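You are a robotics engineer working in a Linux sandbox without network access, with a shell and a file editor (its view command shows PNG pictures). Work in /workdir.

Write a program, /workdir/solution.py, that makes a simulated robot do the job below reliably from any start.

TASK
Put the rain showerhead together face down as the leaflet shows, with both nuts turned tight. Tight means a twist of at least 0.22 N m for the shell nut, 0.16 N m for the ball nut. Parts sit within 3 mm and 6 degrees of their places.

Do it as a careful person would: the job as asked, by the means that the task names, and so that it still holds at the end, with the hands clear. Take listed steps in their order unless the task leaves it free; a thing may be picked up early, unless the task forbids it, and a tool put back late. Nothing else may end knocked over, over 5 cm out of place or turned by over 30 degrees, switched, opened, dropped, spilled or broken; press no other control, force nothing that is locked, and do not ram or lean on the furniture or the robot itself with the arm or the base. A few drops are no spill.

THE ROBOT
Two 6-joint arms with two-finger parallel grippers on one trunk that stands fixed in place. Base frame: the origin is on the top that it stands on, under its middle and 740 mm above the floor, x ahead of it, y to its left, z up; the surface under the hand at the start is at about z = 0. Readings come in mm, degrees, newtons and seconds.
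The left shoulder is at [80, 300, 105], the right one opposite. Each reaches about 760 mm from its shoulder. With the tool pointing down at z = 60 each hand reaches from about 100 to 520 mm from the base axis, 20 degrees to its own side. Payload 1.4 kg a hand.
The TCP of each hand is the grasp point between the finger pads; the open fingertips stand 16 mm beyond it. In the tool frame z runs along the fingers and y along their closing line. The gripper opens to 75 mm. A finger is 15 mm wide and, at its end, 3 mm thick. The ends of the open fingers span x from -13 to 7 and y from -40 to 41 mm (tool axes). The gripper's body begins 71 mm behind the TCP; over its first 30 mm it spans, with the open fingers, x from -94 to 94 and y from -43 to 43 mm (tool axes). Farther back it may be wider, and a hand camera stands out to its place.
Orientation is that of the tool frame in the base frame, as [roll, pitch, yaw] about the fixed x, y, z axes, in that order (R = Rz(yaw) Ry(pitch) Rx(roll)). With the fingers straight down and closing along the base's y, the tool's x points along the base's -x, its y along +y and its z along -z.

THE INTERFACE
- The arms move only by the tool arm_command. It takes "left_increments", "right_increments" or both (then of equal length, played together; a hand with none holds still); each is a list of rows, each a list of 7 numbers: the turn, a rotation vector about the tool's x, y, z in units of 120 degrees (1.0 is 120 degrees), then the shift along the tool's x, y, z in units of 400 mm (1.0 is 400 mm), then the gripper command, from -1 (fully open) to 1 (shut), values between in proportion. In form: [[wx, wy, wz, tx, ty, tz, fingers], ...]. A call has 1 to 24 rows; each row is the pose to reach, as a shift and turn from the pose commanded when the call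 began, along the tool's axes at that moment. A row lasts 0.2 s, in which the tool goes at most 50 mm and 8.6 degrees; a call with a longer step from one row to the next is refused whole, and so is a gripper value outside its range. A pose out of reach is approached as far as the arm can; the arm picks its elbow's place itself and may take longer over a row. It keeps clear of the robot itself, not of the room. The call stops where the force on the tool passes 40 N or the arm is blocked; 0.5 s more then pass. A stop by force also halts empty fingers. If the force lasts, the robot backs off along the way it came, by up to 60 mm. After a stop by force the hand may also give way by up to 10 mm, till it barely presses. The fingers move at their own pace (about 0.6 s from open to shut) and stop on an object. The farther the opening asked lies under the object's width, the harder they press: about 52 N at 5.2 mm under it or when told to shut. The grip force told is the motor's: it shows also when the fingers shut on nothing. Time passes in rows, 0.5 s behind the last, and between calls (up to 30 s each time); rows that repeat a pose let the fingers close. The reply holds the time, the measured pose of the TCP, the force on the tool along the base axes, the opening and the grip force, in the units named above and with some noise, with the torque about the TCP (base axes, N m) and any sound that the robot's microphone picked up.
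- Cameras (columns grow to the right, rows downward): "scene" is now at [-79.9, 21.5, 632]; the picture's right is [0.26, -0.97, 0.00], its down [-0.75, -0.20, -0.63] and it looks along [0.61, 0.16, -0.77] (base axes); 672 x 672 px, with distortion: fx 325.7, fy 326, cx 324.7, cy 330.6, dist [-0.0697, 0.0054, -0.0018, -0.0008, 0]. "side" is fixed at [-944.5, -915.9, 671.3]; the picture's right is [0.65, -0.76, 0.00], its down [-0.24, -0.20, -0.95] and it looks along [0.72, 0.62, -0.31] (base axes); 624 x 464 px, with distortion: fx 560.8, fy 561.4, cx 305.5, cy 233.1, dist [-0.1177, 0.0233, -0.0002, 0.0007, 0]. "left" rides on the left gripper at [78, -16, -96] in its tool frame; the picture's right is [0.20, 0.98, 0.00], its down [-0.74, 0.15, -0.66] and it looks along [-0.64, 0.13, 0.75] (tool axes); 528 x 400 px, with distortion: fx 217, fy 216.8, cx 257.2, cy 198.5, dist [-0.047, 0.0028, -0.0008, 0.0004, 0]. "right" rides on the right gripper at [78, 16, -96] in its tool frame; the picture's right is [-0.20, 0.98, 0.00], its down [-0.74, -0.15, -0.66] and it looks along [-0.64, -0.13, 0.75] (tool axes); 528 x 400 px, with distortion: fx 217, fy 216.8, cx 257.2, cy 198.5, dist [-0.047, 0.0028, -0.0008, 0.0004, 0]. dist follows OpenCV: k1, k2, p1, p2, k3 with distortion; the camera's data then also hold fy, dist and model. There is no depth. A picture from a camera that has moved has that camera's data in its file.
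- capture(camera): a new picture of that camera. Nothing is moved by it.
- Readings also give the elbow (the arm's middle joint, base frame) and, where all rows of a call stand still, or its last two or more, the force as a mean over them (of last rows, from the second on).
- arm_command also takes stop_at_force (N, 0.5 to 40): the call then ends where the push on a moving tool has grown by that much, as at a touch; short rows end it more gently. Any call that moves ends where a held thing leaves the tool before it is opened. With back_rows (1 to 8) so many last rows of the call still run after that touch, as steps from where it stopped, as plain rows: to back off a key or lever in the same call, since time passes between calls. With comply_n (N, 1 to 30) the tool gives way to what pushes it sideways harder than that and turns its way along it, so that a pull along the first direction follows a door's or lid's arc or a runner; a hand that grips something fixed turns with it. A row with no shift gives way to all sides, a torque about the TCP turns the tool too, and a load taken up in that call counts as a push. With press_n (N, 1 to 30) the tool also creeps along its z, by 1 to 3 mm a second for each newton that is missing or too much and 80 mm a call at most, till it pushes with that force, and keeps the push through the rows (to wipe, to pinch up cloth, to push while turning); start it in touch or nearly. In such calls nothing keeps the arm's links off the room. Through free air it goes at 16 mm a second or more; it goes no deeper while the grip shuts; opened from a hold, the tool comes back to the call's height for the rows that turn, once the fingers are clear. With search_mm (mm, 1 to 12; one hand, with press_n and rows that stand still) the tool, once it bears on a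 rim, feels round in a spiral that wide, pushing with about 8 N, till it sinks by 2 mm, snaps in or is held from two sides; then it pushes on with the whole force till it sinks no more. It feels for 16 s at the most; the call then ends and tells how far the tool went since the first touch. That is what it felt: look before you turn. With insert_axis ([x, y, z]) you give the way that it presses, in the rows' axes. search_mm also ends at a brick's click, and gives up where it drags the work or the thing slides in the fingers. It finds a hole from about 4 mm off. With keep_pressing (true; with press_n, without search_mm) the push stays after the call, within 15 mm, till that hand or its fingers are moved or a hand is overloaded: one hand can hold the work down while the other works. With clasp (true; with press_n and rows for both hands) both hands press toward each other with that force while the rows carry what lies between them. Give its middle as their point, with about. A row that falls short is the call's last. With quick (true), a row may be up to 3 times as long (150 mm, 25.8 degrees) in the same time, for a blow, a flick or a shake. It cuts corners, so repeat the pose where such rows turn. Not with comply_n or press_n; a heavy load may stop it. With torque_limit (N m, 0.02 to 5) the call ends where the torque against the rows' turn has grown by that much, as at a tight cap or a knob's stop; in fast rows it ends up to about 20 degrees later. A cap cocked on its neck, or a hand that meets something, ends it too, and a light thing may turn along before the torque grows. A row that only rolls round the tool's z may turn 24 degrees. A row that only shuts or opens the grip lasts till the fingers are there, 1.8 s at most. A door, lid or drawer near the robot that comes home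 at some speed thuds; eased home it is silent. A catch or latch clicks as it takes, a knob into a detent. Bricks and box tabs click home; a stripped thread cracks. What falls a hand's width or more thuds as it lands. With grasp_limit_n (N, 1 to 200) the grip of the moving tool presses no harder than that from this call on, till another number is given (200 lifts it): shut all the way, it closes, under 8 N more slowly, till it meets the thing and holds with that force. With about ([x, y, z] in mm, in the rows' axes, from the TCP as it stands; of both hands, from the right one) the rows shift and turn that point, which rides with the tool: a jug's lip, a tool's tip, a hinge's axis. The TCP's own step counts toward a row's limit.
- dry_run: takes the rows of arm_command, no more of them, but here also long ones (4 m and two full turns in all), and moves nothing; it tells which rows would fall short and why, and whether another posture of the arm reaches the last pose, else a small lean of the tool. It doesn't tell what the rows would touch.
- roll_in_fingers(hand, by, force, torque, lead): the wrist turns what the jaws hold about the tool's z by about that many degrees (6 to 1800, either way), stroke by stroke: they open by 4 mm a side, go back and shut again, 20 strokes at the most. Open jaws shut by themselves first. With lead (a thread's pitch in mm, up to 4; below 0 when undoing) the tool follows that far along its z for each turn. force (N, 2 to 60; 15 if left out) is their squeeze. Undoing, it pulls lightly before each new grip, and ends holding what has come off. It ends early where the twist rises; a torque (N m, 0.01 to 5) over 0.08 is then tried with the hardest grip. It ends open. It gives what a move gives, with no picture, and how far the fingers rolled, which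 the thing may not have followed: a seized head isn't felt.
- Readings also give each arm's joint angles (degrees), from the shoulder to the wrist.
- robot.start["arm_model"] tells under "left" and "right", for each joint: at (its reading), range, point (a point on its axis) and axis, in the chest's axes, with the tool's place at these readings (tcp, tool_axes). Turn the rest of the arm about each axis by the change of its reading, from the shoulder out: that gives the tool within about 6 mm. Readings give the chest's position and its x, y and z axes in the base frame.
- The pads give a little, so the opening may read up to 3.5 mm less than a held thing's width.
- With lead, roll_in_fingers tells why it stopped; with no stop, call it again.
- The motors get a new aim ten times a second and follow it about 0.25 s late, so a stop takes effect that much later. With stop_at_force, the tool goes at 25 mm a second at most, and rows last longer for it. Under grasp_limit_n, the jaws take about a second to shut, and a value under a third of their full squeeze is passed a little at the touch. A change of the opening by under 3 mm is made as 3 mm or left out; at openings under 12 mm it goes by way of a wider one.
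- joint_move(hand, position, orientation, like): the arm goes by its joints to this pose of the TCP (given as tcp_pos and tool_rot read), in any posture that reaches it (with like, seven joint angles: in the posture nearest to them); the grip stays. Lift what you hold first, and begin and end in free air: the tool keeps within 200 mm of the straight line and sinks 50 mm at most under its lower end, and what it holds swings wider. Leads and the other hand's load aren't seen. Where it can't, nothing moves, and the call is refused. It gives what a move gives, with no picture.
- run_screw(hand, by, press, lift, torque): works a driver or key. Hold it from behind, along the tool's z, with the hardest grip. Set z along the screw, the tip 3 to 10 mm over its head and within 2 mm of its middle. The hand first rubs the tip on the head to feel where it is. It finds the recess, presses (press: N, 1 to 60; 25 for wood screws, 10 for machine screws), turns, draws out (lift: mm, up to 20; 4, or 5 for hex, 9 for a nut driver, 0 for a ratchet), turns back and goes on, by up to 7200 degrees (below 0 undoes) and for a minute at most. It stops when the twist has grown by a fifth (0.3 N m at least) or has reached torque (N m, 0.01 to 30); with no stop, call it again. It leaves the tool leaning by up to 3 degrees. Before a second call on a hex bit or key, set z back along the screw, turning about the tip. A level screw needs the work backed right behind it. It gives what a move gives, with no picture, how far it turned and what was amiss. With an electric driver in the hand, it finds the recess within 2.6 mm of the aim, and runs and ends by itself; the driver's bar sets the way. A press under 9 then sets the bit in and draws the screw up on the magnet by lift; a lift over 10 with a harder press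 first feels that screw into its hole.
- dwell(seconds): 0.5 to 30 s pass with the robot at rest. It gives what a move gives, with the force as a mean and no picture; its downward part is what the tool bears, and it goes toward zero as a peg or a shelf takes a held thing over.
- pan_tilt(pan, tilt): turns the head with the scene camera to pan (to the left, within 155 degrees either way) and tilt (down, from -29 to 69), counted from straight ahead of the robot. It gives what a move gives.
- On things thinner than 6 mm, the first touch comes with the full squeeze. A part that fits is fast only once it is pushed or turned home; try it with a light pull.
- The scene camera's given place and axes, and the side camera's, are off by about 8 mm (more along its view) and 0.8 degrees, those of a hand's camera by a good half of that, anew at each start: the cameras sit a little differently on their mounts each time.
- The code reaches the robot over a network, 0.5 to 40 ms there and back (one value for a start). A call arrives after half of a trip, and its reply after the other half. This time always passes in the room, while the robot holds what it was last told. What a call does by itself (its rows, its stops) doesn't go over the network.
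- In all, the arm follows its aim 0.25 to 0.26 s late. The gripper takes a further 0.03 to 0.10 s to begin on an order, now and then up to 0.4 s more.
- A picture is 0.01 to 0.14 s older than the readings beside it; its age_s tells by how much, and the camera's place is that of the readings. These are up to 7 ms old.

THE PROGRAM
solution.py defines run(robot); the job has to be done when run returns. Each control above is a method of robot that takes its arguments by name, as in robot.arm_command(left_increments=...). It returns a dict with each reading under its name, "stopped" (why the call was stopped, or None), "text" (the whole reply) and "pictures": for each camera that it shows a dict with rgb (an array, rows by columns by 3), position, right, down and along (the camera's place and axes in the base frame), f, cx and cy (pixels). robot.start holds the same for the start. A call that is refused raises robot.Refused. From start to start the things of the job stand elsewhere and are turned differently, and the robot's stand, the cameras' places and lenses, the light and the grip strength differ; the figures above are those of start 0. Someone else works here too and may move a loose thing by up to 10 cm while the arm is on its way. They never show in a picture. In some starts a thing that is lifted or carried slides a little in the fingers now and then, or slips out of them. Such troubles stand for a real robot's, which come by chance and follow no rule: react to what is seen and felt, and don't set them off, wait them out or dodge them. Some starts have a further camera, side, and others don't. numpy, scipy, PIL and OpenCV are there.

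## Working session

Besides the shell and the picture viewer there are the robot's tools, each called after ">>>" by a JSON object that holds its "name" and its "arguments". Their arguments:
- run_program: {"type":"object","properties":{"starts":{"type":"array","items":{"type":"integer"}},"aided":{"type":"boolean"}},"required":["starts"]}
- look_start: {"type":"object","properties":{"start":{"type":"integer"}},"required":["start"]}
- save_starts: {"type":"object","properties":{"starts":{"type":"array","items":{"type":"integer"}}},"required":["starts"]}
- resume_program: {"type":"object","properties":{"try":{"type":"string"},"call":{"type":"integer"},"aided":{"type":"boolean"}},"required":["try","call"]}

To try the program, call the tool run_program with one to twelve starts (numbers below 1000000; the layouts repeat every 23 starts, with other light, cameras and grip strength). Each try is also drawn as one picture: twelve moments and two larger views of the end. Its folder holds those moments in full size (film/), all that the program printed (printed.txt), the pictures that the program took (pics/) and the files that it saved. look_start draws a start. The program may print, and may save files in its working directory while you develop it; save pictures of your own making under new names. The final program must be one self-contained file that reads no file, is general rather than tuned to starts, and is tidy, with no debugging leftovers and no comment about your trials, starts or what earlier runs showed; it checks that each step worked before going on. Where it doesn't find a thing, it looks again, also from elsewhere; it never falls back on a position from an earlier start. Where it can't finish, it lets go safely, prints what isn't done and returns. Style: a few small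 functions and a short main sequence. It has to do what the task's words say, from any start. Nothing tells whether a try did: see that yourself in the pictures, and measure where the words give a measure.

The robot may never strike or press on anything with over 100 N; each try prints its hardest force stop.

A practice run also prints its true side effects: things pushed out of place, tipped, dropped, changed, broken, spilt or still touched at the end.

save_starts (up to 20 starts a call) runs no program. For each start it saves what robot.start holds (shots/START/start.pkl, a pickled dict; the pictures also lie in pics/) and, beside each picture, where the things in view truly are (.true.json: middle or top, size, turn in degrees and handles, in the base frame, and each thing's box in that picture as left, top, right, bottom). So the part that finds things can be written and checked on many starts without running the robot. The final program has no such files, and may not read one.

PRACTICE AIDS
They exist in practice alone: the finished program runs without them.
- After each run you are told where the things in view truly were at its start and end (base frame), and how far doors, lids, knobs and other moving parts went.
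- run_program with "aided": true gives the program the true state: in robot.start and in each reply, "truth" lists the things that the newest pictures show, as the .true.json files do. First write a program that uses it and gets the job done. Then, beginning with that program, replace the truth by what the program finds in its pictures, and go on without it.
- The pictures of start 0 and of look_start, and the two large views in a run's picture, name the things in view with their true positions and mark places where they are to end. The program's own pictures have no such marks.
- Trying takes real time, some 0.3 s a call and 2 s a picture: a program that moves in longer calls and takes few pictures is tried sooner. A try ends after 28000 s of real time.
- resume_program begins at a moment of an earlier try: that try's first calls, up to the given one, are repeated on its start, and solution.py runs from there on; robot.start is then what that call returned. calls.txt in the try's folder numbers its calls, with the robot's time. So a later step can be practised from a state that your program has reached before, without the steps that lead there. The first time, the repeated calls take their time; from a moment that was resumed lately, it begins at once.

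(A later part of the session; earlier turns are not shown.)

```bash
cd /workdir && cat src/g_handling.py
```

```text
from f_survey import *

# ---------------------------------------------------------------- handling

# How a part is held: its width there, the height of the fingertips, the force,
# how much wider the fingers open for it, and how far beside its axis they close.
Grip = namedtuple("Grip", "width height force play beside", defaults=(20, 0))
GRIPS = {
    "face plate": Grip(26, 56, 45), "jet ring": Grip(48, 3, 8), "nozzle pad": Grip(12.5, 10.5, 6),
    "spreader disc": Grip(39.7, 5.5, 30), "stem seal": Grip(7, 3.9, 10, 10, 15.4), "back shell": Grip(42, 25, 40),
    "shell nut": Grip(42, 3.5, 50), "flow limiter": Grip(18, 6, 15), "ball seat": Grip(25.8, 2, 10),
    "ball joint": Grip(20.6, 23, 25), "ball nut": Grip(35, 12, 50), "inlet strainer": Grip(19, 9.5, 15),
}
SOFTNESS = {"jet ring": 0.0058, "nozzle pad": 0.009}    # share of the width for each newton
Grasp = namedtuple("Grasp", "cost facing lean arm")
LEANS = (15, 25, 0, 35, 42, 47, 55, -10, -20)    # the first suits best


def other_arm(arm):
    return next(each for each in arm.world.arms if each is not arm)


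def awkwardness(arm, T, gap=None, ignore=()):
    """How near the pose is to the joints' ends or to other things; over 100 it won't do."""
    q = arm.joints_to(T)
    spare = min(spare_travel(q), (q[2] - 12) / 6)
    if spare < 1:
        return 1000 - spare
    room = arm.room(q, gap, [*ignore, *arm.world.arms])
    return 3 * max(8 - spare, 0) + 3 * max(10 - room, 0) + 100 * (room < 0) + abs(q[5]) / 10 + abs(q[4]) / 5


def grasp_pose(part, facing, lean):
    """The tool pose that holds a part, and the point of the tool that lies on its axis."""
    grip = GRIPS[part.name]
    if part.fallen:
        point, pinch = np.maximum(apply(part.pose(), UP * (grip.height + 2)), [-ANY, -ANY, 9]), TIP - 4 * UP
        return pointing(point, facing, lean) @ pose(-pinch), pinch
    pinch = TIP + [lean / 12, grip.beside, 0]
    height = grip.height + (5.7 - abs(pinch[0])) * np.sin(np.radians(abs(lean)))
    T = pointing(apply(part.pose(), UP * height), facing, lean) @ pose(-pinch)
    return raised(T, grip.beside * slope_across(part, T)), pinch


def slope_across(part, T):
    """How steeply a cocked part falls along the closing line of a tool pose."""
    return part.pose()[:3, 2] @ T[:3, 1]


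def choose_grasp(part, leans, later):
    """The grasp that suits best, both here and, as later(arm, held) rates it, where the part goes."""
    world, gap, grasps = part.world, GRIPS[part.name].width + GRIPS[part.name].play, []
    for arm in world.arms:
        way = part.position() - arm.base
        twists = np.arange(-105, 106, 15) + part.fallen * wrap(bearing(part.pose()[:3, 2]) - bearing(way), 15)
        for lean, twist in product(leans, twists) if part.position()[1] * arm.inward < 120 else ():
            T = grasp_pose(part, bearing(way) + twist, lean)[0]
            cost = abs(lean - leans[0]) / 2 + norm(way) / 40 + 30 * (norm(way) > 330 + 4 * lean)
            cost += 15 * sum(norm(difference(T, other)) < 25 for other in world.failed_grasps)
            cost += awkwardness(arm, T, gap, world.assembly() if part.parent else [part])
            slope = slope_across(part, T) - norm(part.pose()[:2, 2]) * bool(GRIPS[part.name].beside)
            cost += abs(slope) * (1000 if part.fallen else 120)
            grasps.append((Grasp(cost, bearing(way) + twist, lean, arm), T))
    best = Grasp(200 + 50 * part.fallen, 0, 0, None)
    for grasp, T in sorted(grasps, key=lambda each: each[0].cost):
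        if grasp.cost < best.cost:
            arm = grasp.arm
            cost = grasp.cost + later(arm, inverse(T) @ part.pose())
            if cost < best.cost and any(arm.clears_body(eased(*stops)) for stops in arm.routes(arm.joints_to(T), 60)):
                best = grasp._replace(cost=cost)
    return best


def landmarks(part):
    """The things near a part by which a camera gets its bearings."""
    if part.parent or part is part.world.plate:
        return [each for each in part.world.assembly() if each is not part]
    others = [each for each in part.world.parts if each.known and each.parent is None and each is not part]
    return sorted(others, key=lambda each: norm(each.position() - part.position()))[:4]


def jostled(world, distance):
    world.plate.loosen([distance, distance, 0, 0, 0, min(distance, 10)])


def sight(arm, part):
    """Finds the part, or what it bears, in the hand's newest picture, about where it is thought to be."""
    world = arm.world
    borne = [each for each in world.done if each.parent is part]
    for slack in (3, 9):
        part.stir(slack, slack / 5, slack / 9, 12)
        if world.observe(arm.picture, arm.camera, [part, *borne]):
            return
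    if not borne:
        raise part.doubted("not where it was")
    jostled(world, 35)
    raise Trouble("the work is not where it was")


def hover(arm, T, part):
    arm.travel(arm.pose_at(arm.lifted(arm.joints_to(T), part.position()[2] + part.shape.height + 45)))


def examine(part, laid):
    """Looks from two sides at how a part lies; if it was laid down, its axis will point about the same way."""
    def evidence(found):
        return (found.agreement - found.surprise / 150 - 0.4) * len(found.marks) if found and found.colour > 0.5 else 0

    poses, across = lies(part, part.position()), np.zeros(3)
    weights = np.array([6 * (T is poses[0]) + 15 * (T[:2, 2] @ laid[:2] - norm(laid[:2])) for T in poses])
    for _ in range(2):
        part.forget()
        part.reset(poses[0], np.zeros(6))
        _, facing, lean, arm = choose_grasp(part, LEANS, lambda arm, held: 60 * abs(held[1, :3] @ across))
        if not arm:
            raise part.doubted("out of reach")
        view = grasp_pose(part, facing, lean)[0]
        rest(other_arm(arm))
        part.known, arm.fingers, across = True, -1.0, view[:3, 1]
        hover(arm, view, part)
        arm.look(*landmarks(part) * int(arm.q[2] > 55))
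        finds = [try_at(arm, part, T, 5) for T in poses]
        weights += [evidence(found) for found in finds]
    best = weights.argmax()
    if weights[best] < 16 or not finds[best]:
        raise part.doubted("not where it was")
    adopt(arm, part, poses[best], finds[best])
    part.upset = part.fallen


def close_on(arm, part, facing, lean):
    T, pinch = grasp_pose(part, facing, lean)
    left = -ANY
    for attempt in range(6):
        if left < 0:
            arm.poise(T, pinch, 6, 0.8)
        left = arm.dip(raised(T, -0.5), pinch)
        if abs(left) < 1.8 + 0.3 * attempt:
            break
    arm.shut(GRIPS[part.name].force)
    if not grips(arm, part):
        raise Trouble(f"the fingers did not close on the {part.name}")


def grips(arm, part):
    return max(GRIPS[part.name].width - 8, 2) < arm.gap < GRIPS[part.name].width + 1.5


def take_hold(part, grasp):
    _, facing, lean, arm = grasp
    grip = GRIPS[part.name]
    rest(other_arm(arm))
    T = grasp_pose(part, facing, lean)[0]
    arm.world.failed_grasps.append(T)
    part.upset = True
    hover(arm, T, part)
    arm.open()
    arm.look(*landmarks(part) * int(arm.q[2] > 55))
    sight(arm, part)
    arm.fingers = 1 - (grip.width + grip.play) / 37.5
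    arm.poise(*grasp_pose(part, facing, lean), 6, 5)
    arm.look()
    sight(arm, part)
    close_on(arm, part, facing, lean)
    arm.world.failed_grasps.pop()
    part.attach(arm)
    arm.load = part
    part.loosen([1, 1, 0.5, 2, 2, 2])
    part.squash = SOFTNESS.get(part.name, 0) * max(arm.squeeze, 2.2 * (grip.width - arm.gap) - 1.3)
    is_centred(arm, part)
    return arm


def pick(part, grasp):
    arm = take_hold(part, grasp)
    arm.follow(eased(arm.q, arm.lifted(arm.q, arm.T[2, 3] + 35)))
    arm.look()
    check_load(arm)
    return arm


def is_centred(arm, part):
    """Takes in that the fingers have brought the part in line with them and midway between them."""
    axis = part.T[:3, 2]
    part.T = pose(TIP, turn(np.degrees(np.cross(axis, unit(axis * [1, 0, 1]))))) @ pose(-TIP) @ part.T
    grip, across = GRIPS[part.name], part.T[1, :3]
    contact = UP * (grip.height + 3)
    slope = np.r_[across, np.radians(np.cross(contact, across))] / 0.4
    arm.world.learn(part, arm, part.T, np.outer(slope, slope), -slope * (apply(part.T, contact)[1] - grip.beside) / 0.4)


def check_load(arm):
    """Finds in the hand's newest picture how the part sits in the fingers, in which it may have slid."""
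    part, world = arm.load, arm.world
    if not grips(arm, part):
        raise Trouble(f"the {part.name} is not in the hand")
    motions, best, to_beat = carried(inverse(part.T) @ pose(0.7 * TIP)).T, None, 0
    for slack, swings, needed in ((0.3, [0], 0), (2, [0], 0.5), (5, range(-30, 31, 10), 0.62)):
        for motion in (motions[0], motions[2], 2 * motions[4]):
            part.loosen_along(motion * slack)
        found = world.match(arm.picture, arm.camera, part, np.outer(swings, motions[4]))
        if found and found.good and found.agreement > max(needed, to_beat) and found.surprise < 10 and len(found.marks) > 4 * slack:
            best, to_beat = found, found.agreement + 0.08 + 5 / len(found.marks)
        if best is found if best else slack < 5:
            spread = world.spread.copy()
        if not found or to_beat > 0.85:
            break
    world.spread = spread
    if best:
        world.learn(part, arm.camera, best.T, best.information, best.tug)


def overhang(arm):
    """How far the held part reaches below the fingertips."""
    return apply(inverse(arm.load.T), FINGER)[:, 2].min()


def let_go(arm, parent=None):
    part, arm.load = arm.load, None
    part.attach(parent)
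    part.squash = 0.0
    part.loosen([1, 1, 1.5, 2, 2, 2])
    arm.open(GRIPS[part.name].width + 0.7 * GRIPS[part.name].play)


def holding(arm, T):
    """The tool pose that has the held part at T, and the point of the tool under the part's middle."""
    return T @ inverse(arm.load.T), arm.load.T[:3, 3]


def best_stance(arm, part, held, place):
    """The cost and the pose in which a part, held like this, is best set down at a place.

    One that has fallen over is left to tip the last degrees by itself: onto its foot, or else ready for another grasp.
    """
    stances, angles = [], (0, 12, 90, 104) if part.fallen else (0,)
    for angle, direction, spin in product(angles, range(-180, 180, 20), (90, -90)[:len(angles)]):
        T = part.shape.resting(place, angle, bearing(arm.base - place) + direction) @ upright(0, spin - bearing(held[1]))
        if angle < 90 or abs(direction) <= 100:
            cost = awkwardness(arm, T @ inverse(held), GRIPS[part.name].width + 15, [part])
            stances.append((cost + 100 * (part.fallen and cost > 100) + angle + abs(direction) / 5 * (angle >= 90), T))
    return min(stances, key=lambda each: each[0])


def set_down(arm, place):
    part = arm.load
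    T = best_stance(arm, part, part.T, place)[1]
    arm.travel(holding(arm, raised(T, 25))[0])
    arm.look()
    check_load(arm)
    arm.poise(*holding(arm, T), 6, 5)
    arm.dip(*holding(arm, T), beyond=2)
    let_go(arm)
    arm.rise(part.shape.height + 45)
    if not part.fallen:
        part.assume(None, part.shape.resting(part.position(), 0, bearing(part.T[:3, 0])), [ANY, ANY, 0.1, 0.05, 0.05, ANY])
        arm.look()
        sight(arm, part)
        part.upset = False


def free_spot(arm, part):
    """The cost and the place of a spot on the table that is free, handy and out of the way."""
    world, radius = arm.world, part.shape.radius
    places = np.array([arm.base + heading(swing) * reach for reach in range(200, 400, 15) for swing in range(-100, 101, 3)])
    room, reaches = clearance(world, places, [part]) - radius, norm(places - arm.base)
    if part is not world.plate:
        room = np.minimum(room, norm(places - WORK_SPOT) - 95 - radius)
    outside = world.beyond_table(places) + radius - 30
    ample, unhandy = (95, np.abs(reaches - 330) / 3) if part.fallen else (55, np.abs(reaches - 280) / 8)
    costs = np.maximum(ample - room, 0) + 1000 * (room < 12) + 2 * np.maximum(outside, 0) + unhandy + norm(places - part.position()) / 60
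    return costs.min(), places[costs.argmin()]


def drag_nearer(part):
    """Draws a part that is too far for a grasp toward an arm, with the shut fingers pressed on its top.

    A wide part is hooked by its bore. A narrow one would tip that way, so it is pressed on its far rim.
    """
    world, wide = part.world, part.shape.radius > 60
    arm = min(world.arms, key=lambda arm: norm(part.position() - arm.base))
    way = part.position() - arm.base
    beyond = unit(way) * (-5 if wide else part.shape.profile[:, 0].max() + 4)

    def touching(lean, roll):
        top = apply(part.pose(), UP * (part.shape.height - 3 * wide)) + beyond
        return pointing(top, bearing(way), lean) @ upright(0, roll) @ pose(-TIP)

    def cost(lean, roll, pull):
        shifts = np.outer([0, 0.25, 0.5, 0.75, 1], pull)
        scraping = max(part.shape.radius + 15 - clearance(world, part.position() + shifts[1:], [part]).min(), 0)
        return max(awkwardness(arm, pose(shift) @ touching(lean, roll), 0, [part]) for shift in shifts) + lean / 2 + 2 * scraping

    pulls = [heading(bearing(way) + aside) * -np.clip(norm(way) - 625, 60, 160) for aside in (0, 12, -12, 25, -25)]
    *stance, pull = min(product(range(45, 80 if wide else 70, 5), (-90, 90), pulls), key=lambda each: cost(*each))
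    if cost(*stance, pull) > 500:
        raise Trouble(f"the {part.name} is out of reach")
    rest(other_arm(arm))
    rest(arm)
    arm.shut(20)
    hover(arm, touching(*stance), part)
    arm.look()
    sight(arm, part)
    T = touching(*stance)
    arm.poise(T, TIP, 10, 2)
    arm.dip(T, TIP, beyond=1)
    arm.bear_down([arm.q, *[arm.joints_to(pose(pull * share) @ T) for share in np.linspace(0, 1, 20) ** 1.5]], 4)
    arm.relax()
    arm.rise(part.shape.height + 45)
    rest(arm)
    part.forget()
    part.upset |= not wide
    search(world)


def move(part, spots):
    """Moves a part on the table; spots gives each arm's cost and place for it."""
    def later(arm, held):
        return spots[arm][0] + best_stance(arm, part, held, spots[arm][1])[0]

    grasp = choose_grasp(part, LEANS + (-30, -36) * part.fallen, later)
    if not grasp.arm:
        raise Trouble(f"the {part.name} is out of reach")
    set_down(pick(part, grasp), spots[grasp.arm][1])


def put_aside(part):
    move(part, {arm: free_spot(arm, part) for arm in part.world.arms})


def make_ready(part):
    """Makes sure that a part on the table is within reach and has not fallen over."""
    laid = UP
    for _ in range(7):
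        if not part.known:
            raise Trouble(f"the {part.name} is nowhere to be seen")
        if min(norm(part.position() - base) for base in BASES.values()) > 675:
            drag_nearer(part)
        elif part.upset and part.name in TILTS and not part.parent:
            examine(part, laid)
            if part.fallen:
                put_aside(part)
                laid = part.pose()[:3, 2]
        else:
            return
    raise Trouble(f"the {part.name} can't be got hold of")
```

```bash
cd /workdir && cat src/h_assembly.py
```

```text
from g_handling import *

# ---------------------------------------------------------------- assembly

# The height of a part's underside where it meets its place, where it is let go and where it is home,
# the part that it is centred on there, how far from the axis that is, and a nut's torque.
Step = namedtuple("Step", "name mouth release seat host beside torque", defaults=("face plate", 0, 0))
STEPS = [
    Step("jet ring", 76, 6.5, 3),
    *[Step("nozzle pad", 9, 3, 3, beside=48)] * 6,
    Step("spreader disc", 75, 11.5, 11.5),
    Step("stem seal", 76, 74, 26),
    Step("back shell", 55.5, 13.5, 13.5),
    Step("shell nut", 76, 54.5, 48.5, torque=0.22),
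    Step("flow limiter", 76, 68, 68),
    Step("ball seat", 80, 76, 76, "flow limiter"),
    Step("ball joint", 86, 82, 82, "ball seat"),
    Step("ball nut", 121, 72, 67, "ball joint", torque=0.16),
    Step("inlet strainer", 121, 113, 113, "ball joint"),
]


def place_at(world, step, turned, height):
    """The pose of a step's part with its underside at that height."""
    T = world.plate.pose() @ upright(UP * height, turned) @ pose([step.beside, 0, 0])
    host = next(part for part in world.parts if part.name == step.host)
    if host is not world.plate and height > step.mouth - 30:
        T[:2, 3] = apply(host.pose(), UP * host.shape.height)[:2]
    return T


def free_turns(world, step):
    if step.beside:
        taken = [bearing(part.T[:3, 3]) for part in world.done if part.name == step.name]
        return [turned for turned in range(0, 360, 60) if all(abs(wrap(turned - other)) > 30 for other in taken)]
    return range(0, 360, SHAPES[step.name].period or 20)


def placing_cost(arm, part, held, step, turned):
    """How awkward it is to bring a part, held like this, to its place. Beside the stem, hand and view have to clear it."""
    world, costs = arm.world, []
    view = [(30, 6 * arm.inward, -20, 14), (50, 10 * arm.inward, -50, 10)]
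    balls = np.vstack([gripper_balls(12, arm.inward), gripper_balls(26, arm.inward), view])
    for height in (step.mouth + 15, step.seat):
        T = place_at(world, step, turned, height) @ inverse(held)
        centres = apply(inverse(world.plate.pose()) @ T, balls[:, :3])
        overlap = np.maximum(balls[:, 3] + 5 - np.maximum(norm(centres[:, :2]) - 13, centres[:, 2] - 76), 0) * bool(step.beside)
        costs.append(awkwardness(arm, T, 30, [part, *world.assembly()]) + 15 * overlap[:-2].max() + 2 * overlap[-2:].max())
    return max(costs)


def best_turn(arm, part, held, step):
    """The cost and the turn on the plate at which a part, held like this, is best brought to its place."""
    return min((placing_cost(arm, part, held, step, turned), turned) for turned in free_turns(arm.world, step))


def fetch(part, step):
    """Takes the part in a grasp that suits its place, by way of a handier spot if need be; gives the arm."""
    for limit in (75, 100, 130):
        grasp = choose_grasp(part, (15, 25, 0, 35, -10), lambda arm, held: best_turn(arm, part, held, step)[0])
        if grasp.cost < limit:
            return pick(part, grasp)
        put_aside(part)
    raise Trouble(f"there is no way to hold the {part.name}")


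def watch(helper, height):
    """Points the idle hand's camera, past its open fingers, at the work and at what the other hand holds to it."""
    world, held = helper.world, other_arm(helper).load
    centre = world.plate.position() * [1, 1, 0]
    points = apply(held.pose(), held.shape.points) if held else circle(22, height)[:, :3] + centre

    def view(distance, direction):
        eye = centre - heading(direction * helper.inward) * distance + UP * (128 + 0.4 * height)
        T = pointing(eye, (direction - 36) * helper.inward, 38) @ pose(-helper.camera.T[:3, 3])
        cramped = 10 * max(25 - helper.room(helper.joints_to(T), 75), 0) + awkwardness(helper, T, 75)
        return distance + cramped - 200 * world.in_sight(points, eye).mean(), T

    helper.fingers = -1.0
    helper.travel(min((view(*each) for each in product(range(220, 381, 20), (70, 85, 100, 115))), key=lambda each: each[0])[1])


def look_at_work(arm, distance=0.3):
    """Looks with both hands at the work, which may have shifted about that far, and at what is held to it."""
    world, held = arm.world, [arm.load] * bool(arm.load)
    jostled(world, distance)
    seen = arm.look(world.plate, *world.done)
    if held:
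        check_load(arm)
    if set(other_arm(arm).look(world.plate, *world.done, *held)) - set(held):
        return
    if seen:
        other_arm(arm).regain_bearings(world.plate, *world.done)
    elif distance < 5.5:
        look_at_work(arm, 8)
    else:
        jostled(world, 35)
        raise Trouble("the work is not where it was")


def insert(arm, step, turned):
    """Brings the held part to the mouth of its place and a little way in."""
    world, part = arm.world, arm.load
    depth, hover = min(step.mouth - step.release, 7), 6 if step.beside else 4
    enough = max(0.4 * depth, 1.15)
    for attempt in range(7):
        if attempt and arm.gap < 20 and overhang(arm) < enough:
            raise Trouble(f"the {part.name} sits too high in the fingers")
        if placing_cost(arm, part, part.T, step, turned) > 140:
            raise Trouble(f"the {part.name} has turned in the fingers")
        arm.poise(*holding(arm, place_at(world, step, turned, step.mouth)), hover, 3)
        look_at_work(arm)
        aside = pose(heading(144 * attempt) * 0.8 * (attempt > 1))
        T, point = holding(arm, aside @ place_at(world, step, turned, step.mouth))
        arm.poise(T, point, hover, 0.25)
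        felt = -arm.dip(T, point, beyond=depth + 2)
        if felt < 0.6 * depth:
            felt = -arm.press(T, point, 6)
        part.loosen([0.3, 0.3, 0.5, 1.5, 1.5, 1])
        look_at_work(arm, 0.7)
        T = part.seen_from(world.plate)[0]
        if felt > enough and step.mouth - T[2, 3] > 0.6 * depth - 1.2 and tilt(T) < 8:
            return
    raise Trouble(f"the {part.name} would not go in")


def slide_home(arm, step, turned):
    """Takes the held part down to where it is let go."""
    def at(height):
        return holding(arm, place_at(arm.world, step, turned, height))

    if arm.height_over(*at(step.release)) > 18:
        arm.straight(at(step.release + 11)[0], 8, free=False)
        look_at_work(arm, 1.5)
    for force in (7, 11, 15):
        if arm.height_over(*at(step.release)) > 1:
            arm.straight(at(step.release)[0], 5, free=False)
        if arm.press(*at(step.release), force) < 1.5:
            return
        arm.load.loosen([0.3, 0.3, 0.5, 1, 1, 1])
        look_at_work(arm, 1.5)


def nearest_place(step, T, height):
    """Counted from the plate: the step's place that is nearest to T, at that height."""
    turned = bearing(T[:3, 0])
    return upright(UP * height, turned - wrap(turned, 60)) @ pose([step.beside, 0, 0])


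def misfit(part, step):
    """How far the part is beside its place, how far over its seat and how far askew."""
    T = part.seen_from(part.world.plate)[0]
    place = nearest_place(step, T, step.seat)
    return norm((T - place)[:2, 3]), (T - place)[2, 3], norm(difference(place, T)[3:]) if part.shape.period else tilt(T)


def has_entered(part, step):
    beside, above, _ = misfit(part, step)
    return part.known and beside < 3.5 and tilt(part.pose()) < 15 and above < step.mouth - step.seat - (step.name != "stem seal")


def is_home(part, step):
    beside, above, askew = misfit(part, step)
    return part.known and beside < 3 and abs(above) < 2.2 and askew < 5.5


def is_stuck(part, step):
    """Whether a part has stopped short of its seat, or of the height from which it is pushed or screwed there."""
    if step.torque or step.name == "stem seal":
        return misfit(part, step)[1] > step.release - step.seat + 2.2
    return not is_home(part, step)


def resting_places(world, step):
    """Counted from the plate: where a step's part may be, at home or stuck on its way, level or cocked."""
    shape, turns = SHAPES[step.name], free_turns(world, step) if step.beside else [0]
    for height, turned in product(np.arange(step.seat, step.mouth + 2, 3), turns):
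        level = nearest_place(step, upright(0, turned), height)
        yield level
        for angle, count, lowest in ((9, 4, step.seat + 5), (24, 8, max(step.mouth - 9, step.seat + 5))):
            for k in range(count if height > lowest and not shape.period else 0):
                yield level @ pose(shape.middle, turn(heading(360 * k / count) * angle)) @ pose(-shape.middle)


def foot_shows(arm):
    """From 0 to 1: how well the hand's newest picture shows the brass foot of the stem."""
    T = arm.world.plate.seen_from(arm.camera)[0]
    foot = apply(T @ upright(0, bearing(inverse(T)[:3, 3])), circle(13, 6.5, span=90)[:, :3])
    return arm.picture.likeness("brass", arm.picture.project(foot)[None]).mean()


def find_in_place(part, step):
    """Looks in the hands' newest pictures for the part: where it was let go, at its place and on the way there."""
    world = part.world

    def fits(T):
        sigmas = np.array([0.6, 0.6, 0.8, 1.5, 1.5, 16 if part.shape.period == 60 else 1.5])
        part.reset(T, sigmas * (1 + tilt(T) / 12), world.plate)
        return [(arm, found) for arm in world.arms for found in [world.match(arm.picture, arm.camera, part)] if found]

    def merit(T):
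        finds = [found for _, found in fits(T)]
        agreeing = sum(found.good * (found.agreement - found.surprise / 150) * len(found.marks) for found in finds)
        return agreeing / (10 + sum(len(found.marks) for found in finds)) - tilt(T) / 250

    places = [*resting_places(world, step), *[part.T] * (part.known and part.parent is world.plate)]
    if part.name == "jet ring" and sum(map(foot_shows, world.arms)) > 0.8:    # its empty recess looks much like it
        places = [T for T in places if T[2, 3] > step.seat + 10]
    part.known = True
    best = max(places, key=merit)
    if merit(best) < 0.43:
        part.forget()
        raise Trouble(f"the {part.name} is not at its place")
    for arm, found in fits(best):
        if found.good:
            world.learn(part, arm.camera, found.T, found.information, found.tug)


def inspect(arm, part, step):
    """Backs off from a part on the plate and sees where it has come to rest."""
    arm.rise(part.position()[2] + part.shape.height + 35)
    look_at_work(arm, 1.5)
    find_in_place(part, step)


def put_on(part, step):
    world = part.world
    arm = fetch(part, step)
    turned = best_turn(arm, part, part.T, step)[1]
    arm.travel(holding(arm, place_at(world, step, turned, max(step.mouth + 15, 30 if step.beside else 90)))[0])
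    watch(other_arm(arm), step.mouth)
    world.plate.loosen([0, 0, 0, 0, 0, 12 * (len(world.done) < 2)])
    look_at_work(arm, 1)
    insert(arm, step, turned)
    if step.mouth - step.release > 2:
        slide_home(arm, step, turned)
    let_go(arm, world.plate)
    inspect(arm, part, step)


def ease_home(part, step):
    """Takes hold again of a part that has stuck on its way, and brings it down."""
    grasp = choose_grasp(part, (15, 25, 0), lambda arm, held: 0)
    if not grasp.arm:
        raise Trouble(f"the {part.name} is out of reach")
    arm = take_hold(part, grasp)
    watch(other_arm(arm), step.mouth)
    look_at_work(arm, 1.5)
    slide_home(arm, step, bearing(nearest_place(step, part.seen_from(part.world.plate)[0], 0)[:3, 0]))
    let_go(arm, part.world.plate)
    inspect(arm, part, step)


def over_stem(arm, twist, height):
    """The tool pose that points straight down the stem, with the fingertips at that height."""
    centre = arm.world.plate.position() * [1, 1, 0]
    return pointing(centre + UP * height, bearing(centre - arm.base) + twist) @ pose(-TIP)


def come_over_stem(world, gap, twist, height):
    """Brings the nearer hand over the stem, with the fingers that far apart, and gives it."""
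    arm = min(world.arms, key=lambda arm: norm((arm.position() - world.plate.position())[:2]))
    rest(other_arm(arm))
    arm.rise(height + 15)
    arm.fingers = 1 - gap / 37.5
    arm.travel(over_stem(arm, twist, height))
    return arm


def push_seal(seal, step):
    """Pushes the tight seal down the stem with a fingertip on either side."""
    arm = come_over_stem(seal.world, 29, 0, 95)
    watch(other_arm(arm), step.mouth)
    for force in (22, 30):
        look_at_work(arm, 1)
        arm.poise(over_stem(arm, 0, seal.T[2, 3] + 8), TIP, 5, 0.5)
        T = over_stem(arm, 0, step.seat + 8)
        arm.straight(T, 5, free=False)
        left = arm.press(T, TIP, force)
        seal.reset(pose(UP * (step.seat + max(left, 0))), [0.3, 0.3, 2, 3, 3, 0], seal.parent)
        if left < 1:
            break
    arm.open(50)
    inspect(arm, seal, step)


def turning(arm, twist, height):
    """The joint angles on the way round the stem to that twist."""
    start = wrap(bearing(-arm.pose()[:3, 0]) - bearing(arm.world.plate.position() - arm.base))
    return [arm.joints_to(over_stem(arm, each, height)) for each in np.linspace(start, twist, int(abs(twist - start) / 10) + 2)]


def wring(arm, twist, height, force):
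    """Turns the hand round the stem while it presses down; gives the torque that it meets."""
    path = turning(arm, twist, height)
    arm.bear_down(path, force)
    return (path[-1] - arm.q)[5] * STIFFNESS[5] - WRIST_DRAG


def screw(nut, step):
    """Turns the nut home and tight, stroke by stroke. Pressed on the table, the work holds against it."""
    world, grip, torques = nut.world, GRIPS[nut.name], [0]
    arm = come_over_stem(world, grip.width + grip.play, 0, step.mouth + 10)
    for force in [12] * 9 + [20] * 3:
        arm.follow(turning(arm, 100, max(nut.T[2, 3] + grip.height + 7, apply(arm.pose(), TIP)[2])))
        jostled(world, 2.5)
        if not arm.look(nut, *world.done):
            raise Trouble(f"the {nut.name} is out of sight")
        close_on(arm, nut, bearing(world.plate.position() - arm.base) + 100, 0)
        for twist in (35, -30, -100):
            if min(torques[-2:]) < step.torque:
                torques.append(wring(arm, twist, nut.T[2, 3] + grip.height, force))
        arm.relax()
        arm.open(grip.width + grip.play)
        nut.reset(pose(UP * max(nut.T[2, 3] - 0.7, step.seat)), [0.2, 0.2, 0.7, 0.5, 0.5, 0], world.plate)
        if min(torques[-2:]) >= step.torque:
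            arm.rise(step.mouth + 30)
            arm.follow(turning(arm, 0, step.mouth + 15))
            watch(other_arm(arm), step.mouth)
            jostled(world, 5)
            return inspect(arm, nut, step)
    raise Trouble(f"the {nut.name} does not get tight")


def next_part(world, step):
    return min((part for part in world.parts if part.name == step.name and part not in world.done),
               key=lambda part: (not part.known, norm(part.position() - WORK_SPOT)))


def fit(part, step):
    world = part.world
    make_ready(part)
    if not has_entered(part, step):
        put_on(part, step)
    elif is_stuck(part, step):
        ease_home(part, step)
    if has_entered(part, step) and not is_stuck(part, step):
        if part.name == "stem seal":
            push_seal(part, step)
        elif step.torque:
            screw(part, step)
    if not is_home(part, step):
        raise Trouble(f"the {part.name} does not sit right")
    seat = upright(UP * step.seat, bearing(part.T[:3, 0])) @ pose([step.beside, 0, 0])
    part.assume(world.plate, seat, [0.4, 0.4 + step.beside, 0.3, 0.5, 0.5, ANY])
    world.done.append(part)
    if part.name == "back shell":
        world.plate.shape = face_plate(covered=True)


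def set_up(world):
    """Clears the work spot and brings the face plate there."""
    plate = world.plate
    make_ready(plate)
    if norm(plate.position() - WORK_SPOT) > (55 if world.done else 30) and not any("nut" in part.name for part in world.assembly()):
        for part in world.parts[1:]:
            if not part.parent and norm(part.position() - WORK_SPOT) < 95 + part.shape.radius:
                make_ready(part)
                put_aside(part)
        move(plate, {arm: (0, WORK_SPOT) for arm in world.arms})


def empty_hand(arm, step):
    """Leaves what the hand holds on its place or on the table, and withdraws."""
    world = arm.world
    if arm.load and not grips(arm, arm.load):
        arm.load.forget()
        arm.load = None
    if arm.load and arm.load.name == step.name and has_entered(arm.load, step):
        let_go(arm, world.plate)
    if not arm.load:
        arm.open(arm.gap + 12)
    arm.rise(160 if norm((arm.position() - world.plate.position())[:2]) < 80 else 70)
    if arm.load:
        set_down(arm, free_spot(arm, arm.load)[1])
    rest(arm)


def empty_hands(world, step):
    """Gives whether both hands are empty and clear. One that can't get away tries again after the other."""
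    waiting = sorted(world.arms, key=lambda arm: bool(arm.load))
    for arm in waiting * 3:
        with suppress(Trouble):
            if arm in waiting:
                empty_hand(arm, step)
                waiting.remove(arm)
    return not waiting


def recover(world, step):
    """Empties both hands and finds whatever has gone astray."""
    if not empty_hands(world, step):
        raise Trouble("the hands are not clear")
    if world.done:
        world.head.pan(0)
        world.head.look(max(world.assembly(), key=lambda part: part.shape.radius + min(part.position()[2], 20)))
    scan_from_head(world)
    lost = [part for part in world.assembly() + world.missing()
            if part.name == step.name and part not in world.done and norm((part.position() - world.plate.position())[:2]) < 100]
    if lost and world.plate.known and norm(world.plate.position() - WORK_SPOT) < 80:
        for arm in world.arms:
            watch(arm, step.mouth)
        with suppress(Trouble):
            look_at_work(arm, 2)
            find_in_place(lost[0], step)
    search(world)


def carry_out(world, step):
    for attempt in range(9):
        try:
            if attempt:
                recover(world, step)
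            if world.table is None:
                survey(world)
            set_up(world)
            fit(next_part(world, step), step)
            return True
        except (Trouble, world.head.robot.Refused) as trouble:
            print(f"{step.name}: {trouble}")
    return False


def run(robot):
    world = World()
    world.head = Head(world, robot)
    world.arms = [Arm(world, robot, hand) for hand in BASES]
    for index, step in enumerate(STEPS):
        if not carry_out(world, step):
            print("Not fitted:", ", ".join(step.name for step in STEPS[index:]))
            break
    if not empty_hands(world, step):
        print("The hands are not clear.")
```

```bash
cd /workdir/dev && cat h.py replay.py r71.py dn.py drops.py mix.py full.py build.py T ed.py | head -420
```

```text
"dev harness: tracing, truth comparison, checkpoints"
import os; os.environ['OMP_NUM_THREADS']=os.environ['OPENBLAS_NUM_THREADS']='1'
import sys,pickle,time,glob,traceback,types,numpy as np,cv2
sys.path[:0]=['/workdir/dev']
from rec import Rec
cv2.setNumThreads(1)
np.set_printoptions(precision=1,suppress=True,linewidth=200)
def source():
    import re
    return '\n'.join(re.sub(r'^from [a-z]_\w+ import \*\n','',open(f).read(),flags=re.M) for f in sorted(glob.glob('/workdir/src/?_*.py')))
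def module(text=None):
    S=types.ModuleType('S'); sys.modules['S']=S; text=text or source(); f=os.path.abspath('S.py') if 'runs' in os.getcwd() else '/tmp/S.py'
    open(f,'w').write(text); exec(compile(text,f,'exec'),S.__dict__); return S
G=types.SimpleNamespace(depth=0,r=None,f=None,clock=0,truth={})
def say(*a):
    print(f'{G.r.n:4d}{G.clock:5.0f} '+' '*G.depth+' '.join(map(short,a)),file=G.f,flush=True)
def short(a):
    if isinstance(a,np.ndarray): return str(a[:3,3] if a.shape==(4,4) else a if a.size<10 else '..')
    if isinstance(a,float): return f'{a:.2f}'
    if hasattr(a,'mouth'): return a.name.replace(' ','_')
    if isinstance(a,(tuple,list)): return '('+','.join(map(short,a[:5]))+')'
    if hasattr(a,'hand'): return a.hand[0].upper()
    if hasattr(a,'name') and isinstance(a.name,str): return a.name.replace(' ','_')
    return str(a) if isinstance(a,(str,int,bool,type(None),np.bool_,np.integer)) else '.'
def trace(owner,name,before=False,extra=None):
    fn=getattr(owner,name,None)
    if fn is None: return
    def w(*a,**k):
        if before: say('>'+name,*a,*k.values())
        G.depth+=1; n=G.r.n
        try: r=fn(*a,**k)
        except Exception as e:
            G.depth-=1
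            if not getattr(e,'told',0): say('!'+name,repr(e)); e.told=1
            raise
        G.depth-=1
        if not before or r is not None or extra: say(name,*([] if before else [*a,*k.values()]),'=',r,f'[{G.r.n-n}]',*(extra(*a,**k) if extra else []))
        return r
    setattr(owner,name,w)
def true(part):
    T=[t for t in G.r.truth or [] if t['name']==part.name]
    if not T: return None
    c=part.pose()[:3]@np.r_[part.shape.middle,1]; return min(T,key=lambda t:np.linalg.norm(c-t['centre']))
def cmp(part):
    t=true(part); c=part.pose()[:3]@np.r_[part.shape.middle,1]; tilt=np.degrees(np.arccos(min(1,part.pose()[2,2])))
    return f"{part.name}: est {c} tilt {tilt:.1f}"+(f" true {np.array(t['centre']).astype(int)} y{t['yaw']:.0f} t{t['tilt']}" if t else '')
def rel(part):
    t,p=true(part),true(part.world.plate)
    if not(t and p): return 'no truth'
    return f"TRUE r {np.linalg.norm(np.subtract(t['centre'],p['centre'])[:2]):.1f} z {t['foot_top_z']} y{t['yaw']:.0f} t{t['tilt']} plate {p['centre'][:2]} y{p['yaw']:.0f}"
def hook(S,robot):
    r=G.r=Rec(robot); G.f=open('trace.txt','w'); G.S=S
    call=S.Arm.call
    def c(s,control,**k):
        G.reply=rep=call(s,control,**k); G.clock=rep['clock']
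        for l in rep['text'].split('\n'):
            if not l.startswith(('left_','right_','clock','chest','head','left joints','right joints','stops so far')): say('TEXT',l)
        return rep
    S.Arm.call=c
    follow=S.Arm.follow
    def fo(s,path,free=True,**k):
        q0,a0=s.q,s.aim; res=follow(s,path,free,**k)
        r.note('move',dict(hand=s.hand,q0=q0,a0=a0,path=np.array(path),aim=s.aim,q=s.q,free=free,load=s.load and s.load.name)); return res
    S.Arm.follow=fo
    match=S.World.match; G.ms=[]
    def m(s,pic,cam,part,*a,**k):
        f=match(s,pic,cam,part,*a,**k)
        if f: G.ms.append((part,f))
        return f
    S.World.match=m
    observe=S.World.observe
    def o(s,pic,cam,parts,*a,**k):
        G.ms=[]; seen=observe(s,pic,cam,parts,*a,**k)
        if parts: say('look',cam.parent if hasattr(cam.parent,'hand') else 'S',*[f"{'' if p in seen else '#'}{p.name.split()[0][:2]}{p.name.split()[1][:4]}:{f.agreement:.2f}/{f.surprise:.0f}"+(f'/c{f.colour:.1f}' if f.colour<.8 else '') for p,f in G.ms])
        r.note('seen',[(p.name,p in seen,f.T,f.marks.astype(np.float32),f.agreement) for p,f in G.ms]); return seen
    S.World.observe=o
    trace(S.Arm,'poise',extra=lambda s,T,p,*a,**k:[s.wrist_correction(T,p)[1]])
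    trace(S.Arm,'dip',extra=lambda s,T,p,*a,**k:[s.wrist_correction(T,p)[1],np.array(G.reply[s.hand+'_wrist_force']),cmp(s.load) if s.load else ''])
    trace(S.Arm,'press',extra=lambda s,T,p,*a,**k:[s.wrist_correction(T,p)[1],cmp(s.load) if s.load else ''])
    trace(S.Arm,'shut',extra=lambda s,f:[s.gap,G.reply[s.hand+'_gripper_force']])
    trace(S.Arm,'travel',extra=lambda s,T:[s.position()-T[:3,3]])
    for n in 'take_hold ease_home set_down insert slide_home push_seal fit screw move survey search drag_nearer recover inspect examine'.split(): trace(S,n,True)
    for n in 'choose_grasp'.split(): trace(S,n)
    trace(S,'find_in_place',extra=lambda p,s:[S.misfit(p,s),rel(p)])
    trace(S,'wring',extra=lambda a,*_:['Mz',G.reply[a.hand+'_moment'][2],'tip',S.apply(a.pose(),S.TIP),a.gap,rel(a.world.assembly()[-1])])
    cl=S.check_load
    def ck(arm):
        G.ms=[]; T=arm.load.T; cl(arm); say('load',*[f"{'' if f.good else '#'}{f.agreement:.2f}/{f.surprise:.0f}/{len(f.marks)}" for p,f in G.ms],S.difference(T,arm.load.T))
        r.note('seen',[(p.name,f.good,f.T,f.marks.astype(np.float32),f.agreement) for p,f in G.ms[-1:]])
    S.check_load=ck
    forget=S.Part.forget
    def fg(p):
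        if sys._getframe(1).f_code.co_name in('doubted','find_in_place'): say('FORGET',cmp(p)); checkpoint(p.world,'dump',True)
        forget(p)
    S.Part.forget=fg
    trace(S,'watch',extra=lambda a,h:[a.camera.position()-a.world.plate.position()])
    adopt=S.adopt
    def ad(eye,p,T,f):
        adopt(eye,p,T,f); L=sys._getframe(1).f_locals
        if 'weights' in L: say('LIES',cmp(p),*[f"t{S.tilt(L['poses'][i]):.0f}d{S.bearing(L['poses'][i][:3,2]):.0f}:{L['weights'][i]:.0f}" for i in np.argsort(-L['weights'])[:6]])
    S.adopt=ad
    disc=S.discover
    def d(eye,*a,**k):
        m=eye.world.missing(); disc(eye,*a,**k); r.note('cam',eye.camera.pose())
        for p in m:
            if p.known: say('FOUND',cmp(p))
    S.discover=d
    return r
def checkpoint(world,tag='',pics=False):
    class P(pickle.Pickler):
        def persistent_id(s,o): return 'robot' if o is G.r else 'none' if isinstance(o,G.S.Picture) and not pics else ('shape',[k for k,v in G.S.SHAPES.items() if v is o][0]) if isinstance(o,G.S.Shape) and any(v is o for v in G.S.SHAPES.values()) else None
    P(open(f'{"dump" if pics else "ck"}_{G.r.n}.pkl','wb')).dump(world); say('CHECKPOINT',G.r.n,tag)
def restore(f):
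    class U(pickle.Unpickler):
        def persistent_load(s,i): return G.r if i=='robot' else None if i=='none' else sys.modules['S'].SHAPES[i[1]]
    if G.r: G.r.n=int(f.split('_')[-1][:-4])
    return U(open(f,'rb')).load()
def aided_world(S,r):
    w=S.World(); arms=[S.Arm(w,r,h) for h in S.BASES]; T=list(r.truth)
    def more():
        for t in r.truth:
            if not any(u['name']==t['name'] and (t['name']!='nozzle pad' or S.norm(np.subtract(u['centre'],t['centre']))<40) for u in T): T.append(t)
    for a in arms: a.set_aim(a.q-[0,4,0,0,0,0]); S.calibrate_mount(a); more()
    for a in arms: S.rest(a); a.look(); more()
    for t in T:
        p=S.Part(w,t['name']); p.known=True; w.parts.append(p); p.reset(S.upright(np.array(t['centre'])*[1,1,0],t['yaw']),[1,1,.1,.05,.05,2])
        if t['name']=='face plate': w.plate=p
    for a in arms:
        for az,tw,lean,rad in ((40,-40,5,230),(25,50,20,260),(-15,20,0,230),(10,-50,20,280)):
            a.travel(S.pointing(a.base+S.heading(az*a.inward)*rad+S.UP*140,(az+tw)*a.inward,lean))
            a.look(*sorted([p for p in w.parts if S.norm(p.position()-a.camera.position())<480],key=lambda p:(p.shape.colour in(None,'black'),S.norm(p.position()-a.camera.position()))))
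        S.rest(a); say(a,a.errors[0],a.parent.T[:3,3]-a.base)
    return w
def refresh(part):
    t=[t for t in G.r.truth if t['name']==part.name]
    if t and np.linalg.norm(np.subtract(t[0]['centre'][:2],part.position()[:2]))>15: part.reset(G.S.upright(np.array(t[0]['centre'])*[1,1,0],t[0]['yaw']),[1,1,.1,.05,.05,2]); say('refreshed',part)
"replays a recorded run offline with its own code; dumps the world at each call of the named functions. usage: replay.py RUN_startS fn [fn..]"
import sys; sys.path.insert(0,'/workdir/dev')
from h import *
from rec import load
class End(BaseException): pass
def frames(run):
    L=[e for e in load(run) if e['name']=='capture']; F=sorted(glob.glob(run+'/pics/*.png'),key=lambda f:int(os.path.basename(f).split('_')[0]))[-len(L):]
    return {e['n']:(f,next(iter(e['data']['reply']['pictures'].values()))) for e,f in zip(L,F)}
class Replay:
    class Refused(Exception): pass
    def __init__(r,run):
        L=load(run); r.start=L[0]['data']; r.C={e['n']:e for e in L if isinstance(e['data'],dict) and 'reply' in e['data']}; r.F=frames(run); r.n=0; r.truth=None
    def __getattr__(r,name):
        def call(**k):
            r.n+=1
            if r.n>max(r.C): raise End
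            if r.n not in r.C: raise r.Refused('replayed')
            e=r.C[r.n]
            if e['name']!=name: print('diverged',r.n,name,e['name']); raise End
            rep=dict(e['data']['reply']); r.truth=rep.get('truth') or r.truth
            if name=='capture': rep['pictures']={k['camera']:dict(r.F[r.n][1],rgb=cv2.imread(r.F[r.n][0])[...,::-1],n=r.n)}
            return rep
        return call
def dump(S,r,run,tag,args):
    class P(pickle.Pickler):
        def persistent_id(s,o):
            if o is r: return 'robot'
            if isinstance(o,S.Picture): return ('pic',*r.F[o.n],o.n)
            if isinstance(o,S.Shape): return ('shape',next((k for k,v in S.SHAPES.items() if v is o),'covered'))
            if isinstance(o,S.Step): return ('step',o.name)
    P(open(f'/workdir/dumps/{tag}_{os.path.basename(run)}_{r.n:04d}.pkl','wb')).dump((args,r.truth))
def undump(f):
    S=sys.modules['S']
    class U(pickle.Unpickler):
        def persistent_load(s,i):
            if i=='robot': return None
            if i[0]=='pic': p=S.Picture(dict(i[2],rgb=cv2.imread(i[1])[...,::-1])); p.n=i[3]; return p
            return next(t for t in S.STEPS if t.name==i[1]) if i[0]=='step' else S.SHAPES.get(i[1]) or S.face_plate(True)
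    return U(open(f,'rb')).load()
if __name__=='__main__':
    os.makedirs('/workdir/dumps',exist_ok=True); run='/workdir/runs/'+sys.argv[1]; S=module(open(run+'/S.py').read()); r=Replay(run); S.print=lambda *a:0
    init=S.Picture.__init__
    def pi(s,d): init(s,d); s.n=d['n']
    S.Picture.__init__=pi
    for name in sys.argv[2:]:
        def w(*a,fn=getattr(S,name),name=name):
            if any(os.environ.get('ONLY','') in getattr(getattr(k,'load',None) or k,'name','') for k in a):
                dump(S,r,run,name,a)
                if os.environ.get('FIRST'): raise End
            return fn(*a)
        setattr(S,name,w)
    try: S.run(r)
    except End: pass
    print(sys.argv[1],r.n,'of',max(r.C))
"replays with the NEW code while the calls agree"
from replay import *
import h
run='/workdir/runs/'+sys.argv[1]; S=module(); r=Replay(run); S.print=lambda *a:0
os.makedirs('/tmp/rr',exist_ok=True); os.chdir('/tmp/rr')
rb=S.Arm.regain_bearings
def l(a,*p):
    T=a.camera.pose(); rb(a,*p); print(r.n,a.hand,'regain',S.difference(T,a.camera.pose()),'foot',S.difference(S.pose(a.base),a.parent.T),'off',a.errors[0])
S.Arm.regain_bearings=l
ob=S.World.observe; ma=S.World.match; ms=[]
def m(w,*a):
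    f=ma(w,*a); f and ms.append(f'{a[2].name[-4:]}:{f.agreement:.2f}/{f.surprise:.0f}/{len(f.marks)}'); return f
def o(w,pic,cam,*a):
    ms.clear(); s=ob(w,pic,cam,*a)
    if cam is w.arms[0].camera: print(r.n,*ms)
    return s
S.World.match=m; S.World.observe=o
try: S.run(r)
except End: pass
"why a part is not discovered: dn.py RUN_startS name nmax"
from replay import *
from plot import grid
run='/workdir/runs/'+sys.argv[1]; name=sys.argv[2]; S=module(open(run+'/S.py').read() if not os.environ.get('NEW') else None); r=Replay(run); S.print=lambda *a:0
disc=S.discover; ims=[]
def d(eye):
    p=next((p for p in eye.world.missing() if p.name==name),None)
    if r.n>int(sys.argv[3]) or not p: raise End
    t=[t for t in r.truth if t['name']==name]
    if t:
        c=np.array(t[0]['centre'],float); pic=eye.picture; P=S.apply(S.inverse(eye.camera.pose()),S.circle(p.shape.radius*.5,4)[:,:3]+c*[1,1,0])
        if pic.shows(P).mean()>.7:
            px=pic.project(P); hsv=cv2.cvtColor(S.sample(pic.soft,px[None]),cv2.COLOR_RGB2HSV)[0]; f=S.try_at(eye,p,p.shape.resting(c))
            print(r.n,getattr(eye,'hand','S'),'level',round(float(pic.level)),'hsv',np.median(hsv,0)*[1,100,1],'patch',[(round(float(s),2),int(S.norm(pl-c))) for s,pl in S.patches(eye,p)],f and (round(f.agreement,2),round(float(f.colour),2),len(f.marks)))
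            ims.append(cv2.resize(cv2.imread(r.F[r.n][0]),(400,340)))
    disc(eye)
S.discover=d
try: S.run(r)
except End: pass
if ims: cv2.imwrite(f'/workdir/m{sys.argv[4]}.png',grid(ims[:4],4))
"practice: lets parts fall on the way to the plate and takes pictures of how they lie"
from h import *
S=module(); globals().update({k:v for k,v in vars(S).items() if k[0]!='_' and k!='run'})
def drop(w,name,rng):
    step=next(s for s in STEPS if s.name==name); part=next_part(w,step)
    arm=S.fetch(part,step); turned=best_turn(arm,part,part.T,step)[1]
    rows=arm.rows; follow=arm.follow; st=dict(k=0,at=999)
    def fo(path,*a,**k):
        far=[i for i,q in enumerate(path) if norm((arm.pose_at(q)[:3,3]-WORK_SPOT)[:2])>60]
        st.update(k=0,at=rng.integers(1,max(far,default=3)+2)); arm.rows=ro; return follow(path,*a,**k)
    def ro(aims):
        d=rows(aims)
        for row in d[arm.hand+'_increments']:
            st['k']+=1
            if st['k']>st['at']: row[6]=arm.fingers=1-(GRIPS[name].width+4)/37.5
        return d
    arm.follow=fo
    try: arm.travel(holding(arm,place_at(w,step,turned,max(step.mouth+15,90)).dot(np.eye(4)) if step.host=='face plate' else upright(WORK_SPOT+UP*(step.mouth+15),bearing(w.plate.T[:3,0])+turned))[0])
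    except Trouble: pass
    del arm.follow,arm.rows
    arm.open(); arm.load=None; part.forget(); S.empty_hands(w,step)
    return part,step
def run(robot):
    r=hook(S,robot); w=G.w=World(); w.head=Head(w,r); w.arms=[Arm(w,r,h) for h in BASES]; rng=np.random.default_rng(int(os.getcwd().split('start')[-1].split('/')[-1]))
    for i,s in enumerate(STEPS): STEPS[i]=s._replace(host='face plate')
    for k in range(3):
        try:
            if k: S.recover(w,STEPS[0])
            if w.table is None: S.survey(w)
            set_up(w); break
        except Trouble: pass
    for name in ('ball joint','inlet strainer','flow limiter','ball nut','spreader disc'):
        dropped=False; step=next(s for s in STEPS if s.name==name); part=next_part(w,step)
        for k in range(5):
            try:
                if k: S.recover(w,step)
                S.make_ready(part)
                if not dropped:
                    drop(w,name,rng); dropped=True; w.head.pan(5); w.head.look(); t=true(part); say('LANDED',name,t and str((t['centre'],t['tilt']))); continue
                if tilt(part.pose())>3: S.put_aside(part)
                say('RESULT',k,cmp(part)); break
            except Trouble as e: say('TROUBLE',str(e))
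            except Exception: say(traceback.format_exc())
    S.empty_hands(w,step)
"practice: start numbers from 1000 to 1999 practise drops, the others the whole job"
import os,re
n=int(re.findall(r'\d+',os.getcwd())[-1])
if 1000<=n<2000: from drops import run
else: from full import run
"whole job with tracing; dev/ck.txt names a checkpoint to go on from"
from h import *
S=module()
def run(robot):
    r=hook(S,robot); ck=open('/workdir/dev/ck.txt').read().strip(); co=S.carry_out; t0=time.time()
    def c(w,step):
        G.w=w; checkpoint(w,step.name); return co(w,step)
    S.carry_out=c
    try:
        if ck:
            ck,*n=ck.split(); w=restore('/workdir/runs/'+ck)
            for step in S.STEPS[len(w.done):][:int(n[0]) if n else 99]:
                if not c(w,step): break
        else: S.run(r)
        r.pan_tilt(pan=0,tilt=60); r.capture(camera='scene')
    except Exception: say(traceback.format_exc())
    for p in G.w.parts[1:] if hasattr(G,'w') else []: say('END',p,p in G.w.done,rel(p))
    say('TIME real',time.time()-t0,'cpu',time.process_time())
"writes the self-contained solution.py; with 'full' the traced one"
import sys,re
sys.path.insert(0,'/workdir/dev')
if sys.argv[1:]: text=f"import sys; sys.path.insert(0,'/workdir/dev')\nfrom {sys.argv[1]} import run\n"
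else:
    from h import source
    text=source()
open('/workdir/solution.py','w').write(text)
#!/bin/bash
# T RUN a b [width]
awk -v a=$2 -v b=$3 '$1>=a && $1<=b' /workdir/runs/$(echo $1 | sed 's/_/_start/')/trace.txt | grep -v "END\|${X:-poise}" | sed 's/ = None//; s/  */ /g; s/\[ /[/g' | cut -c1-${4:-200}; echo
def sub(f,a,b):
    f='/workdir/'+f; s=open(f).read(); assert s.count(a)==1,(f,a,s.count(a)); open(f,'w').write(s.replace(a,b))
def between(f,a,b,new):
    "replaces from the start of a up to the start of b (or the end)"
    f='/workdir/'+f; s=open(f).read(); i=s.index(a); j=s.index(b,i+1) if b else len(s); open(f,'w').write(s[:i]+new+s[j:])
```

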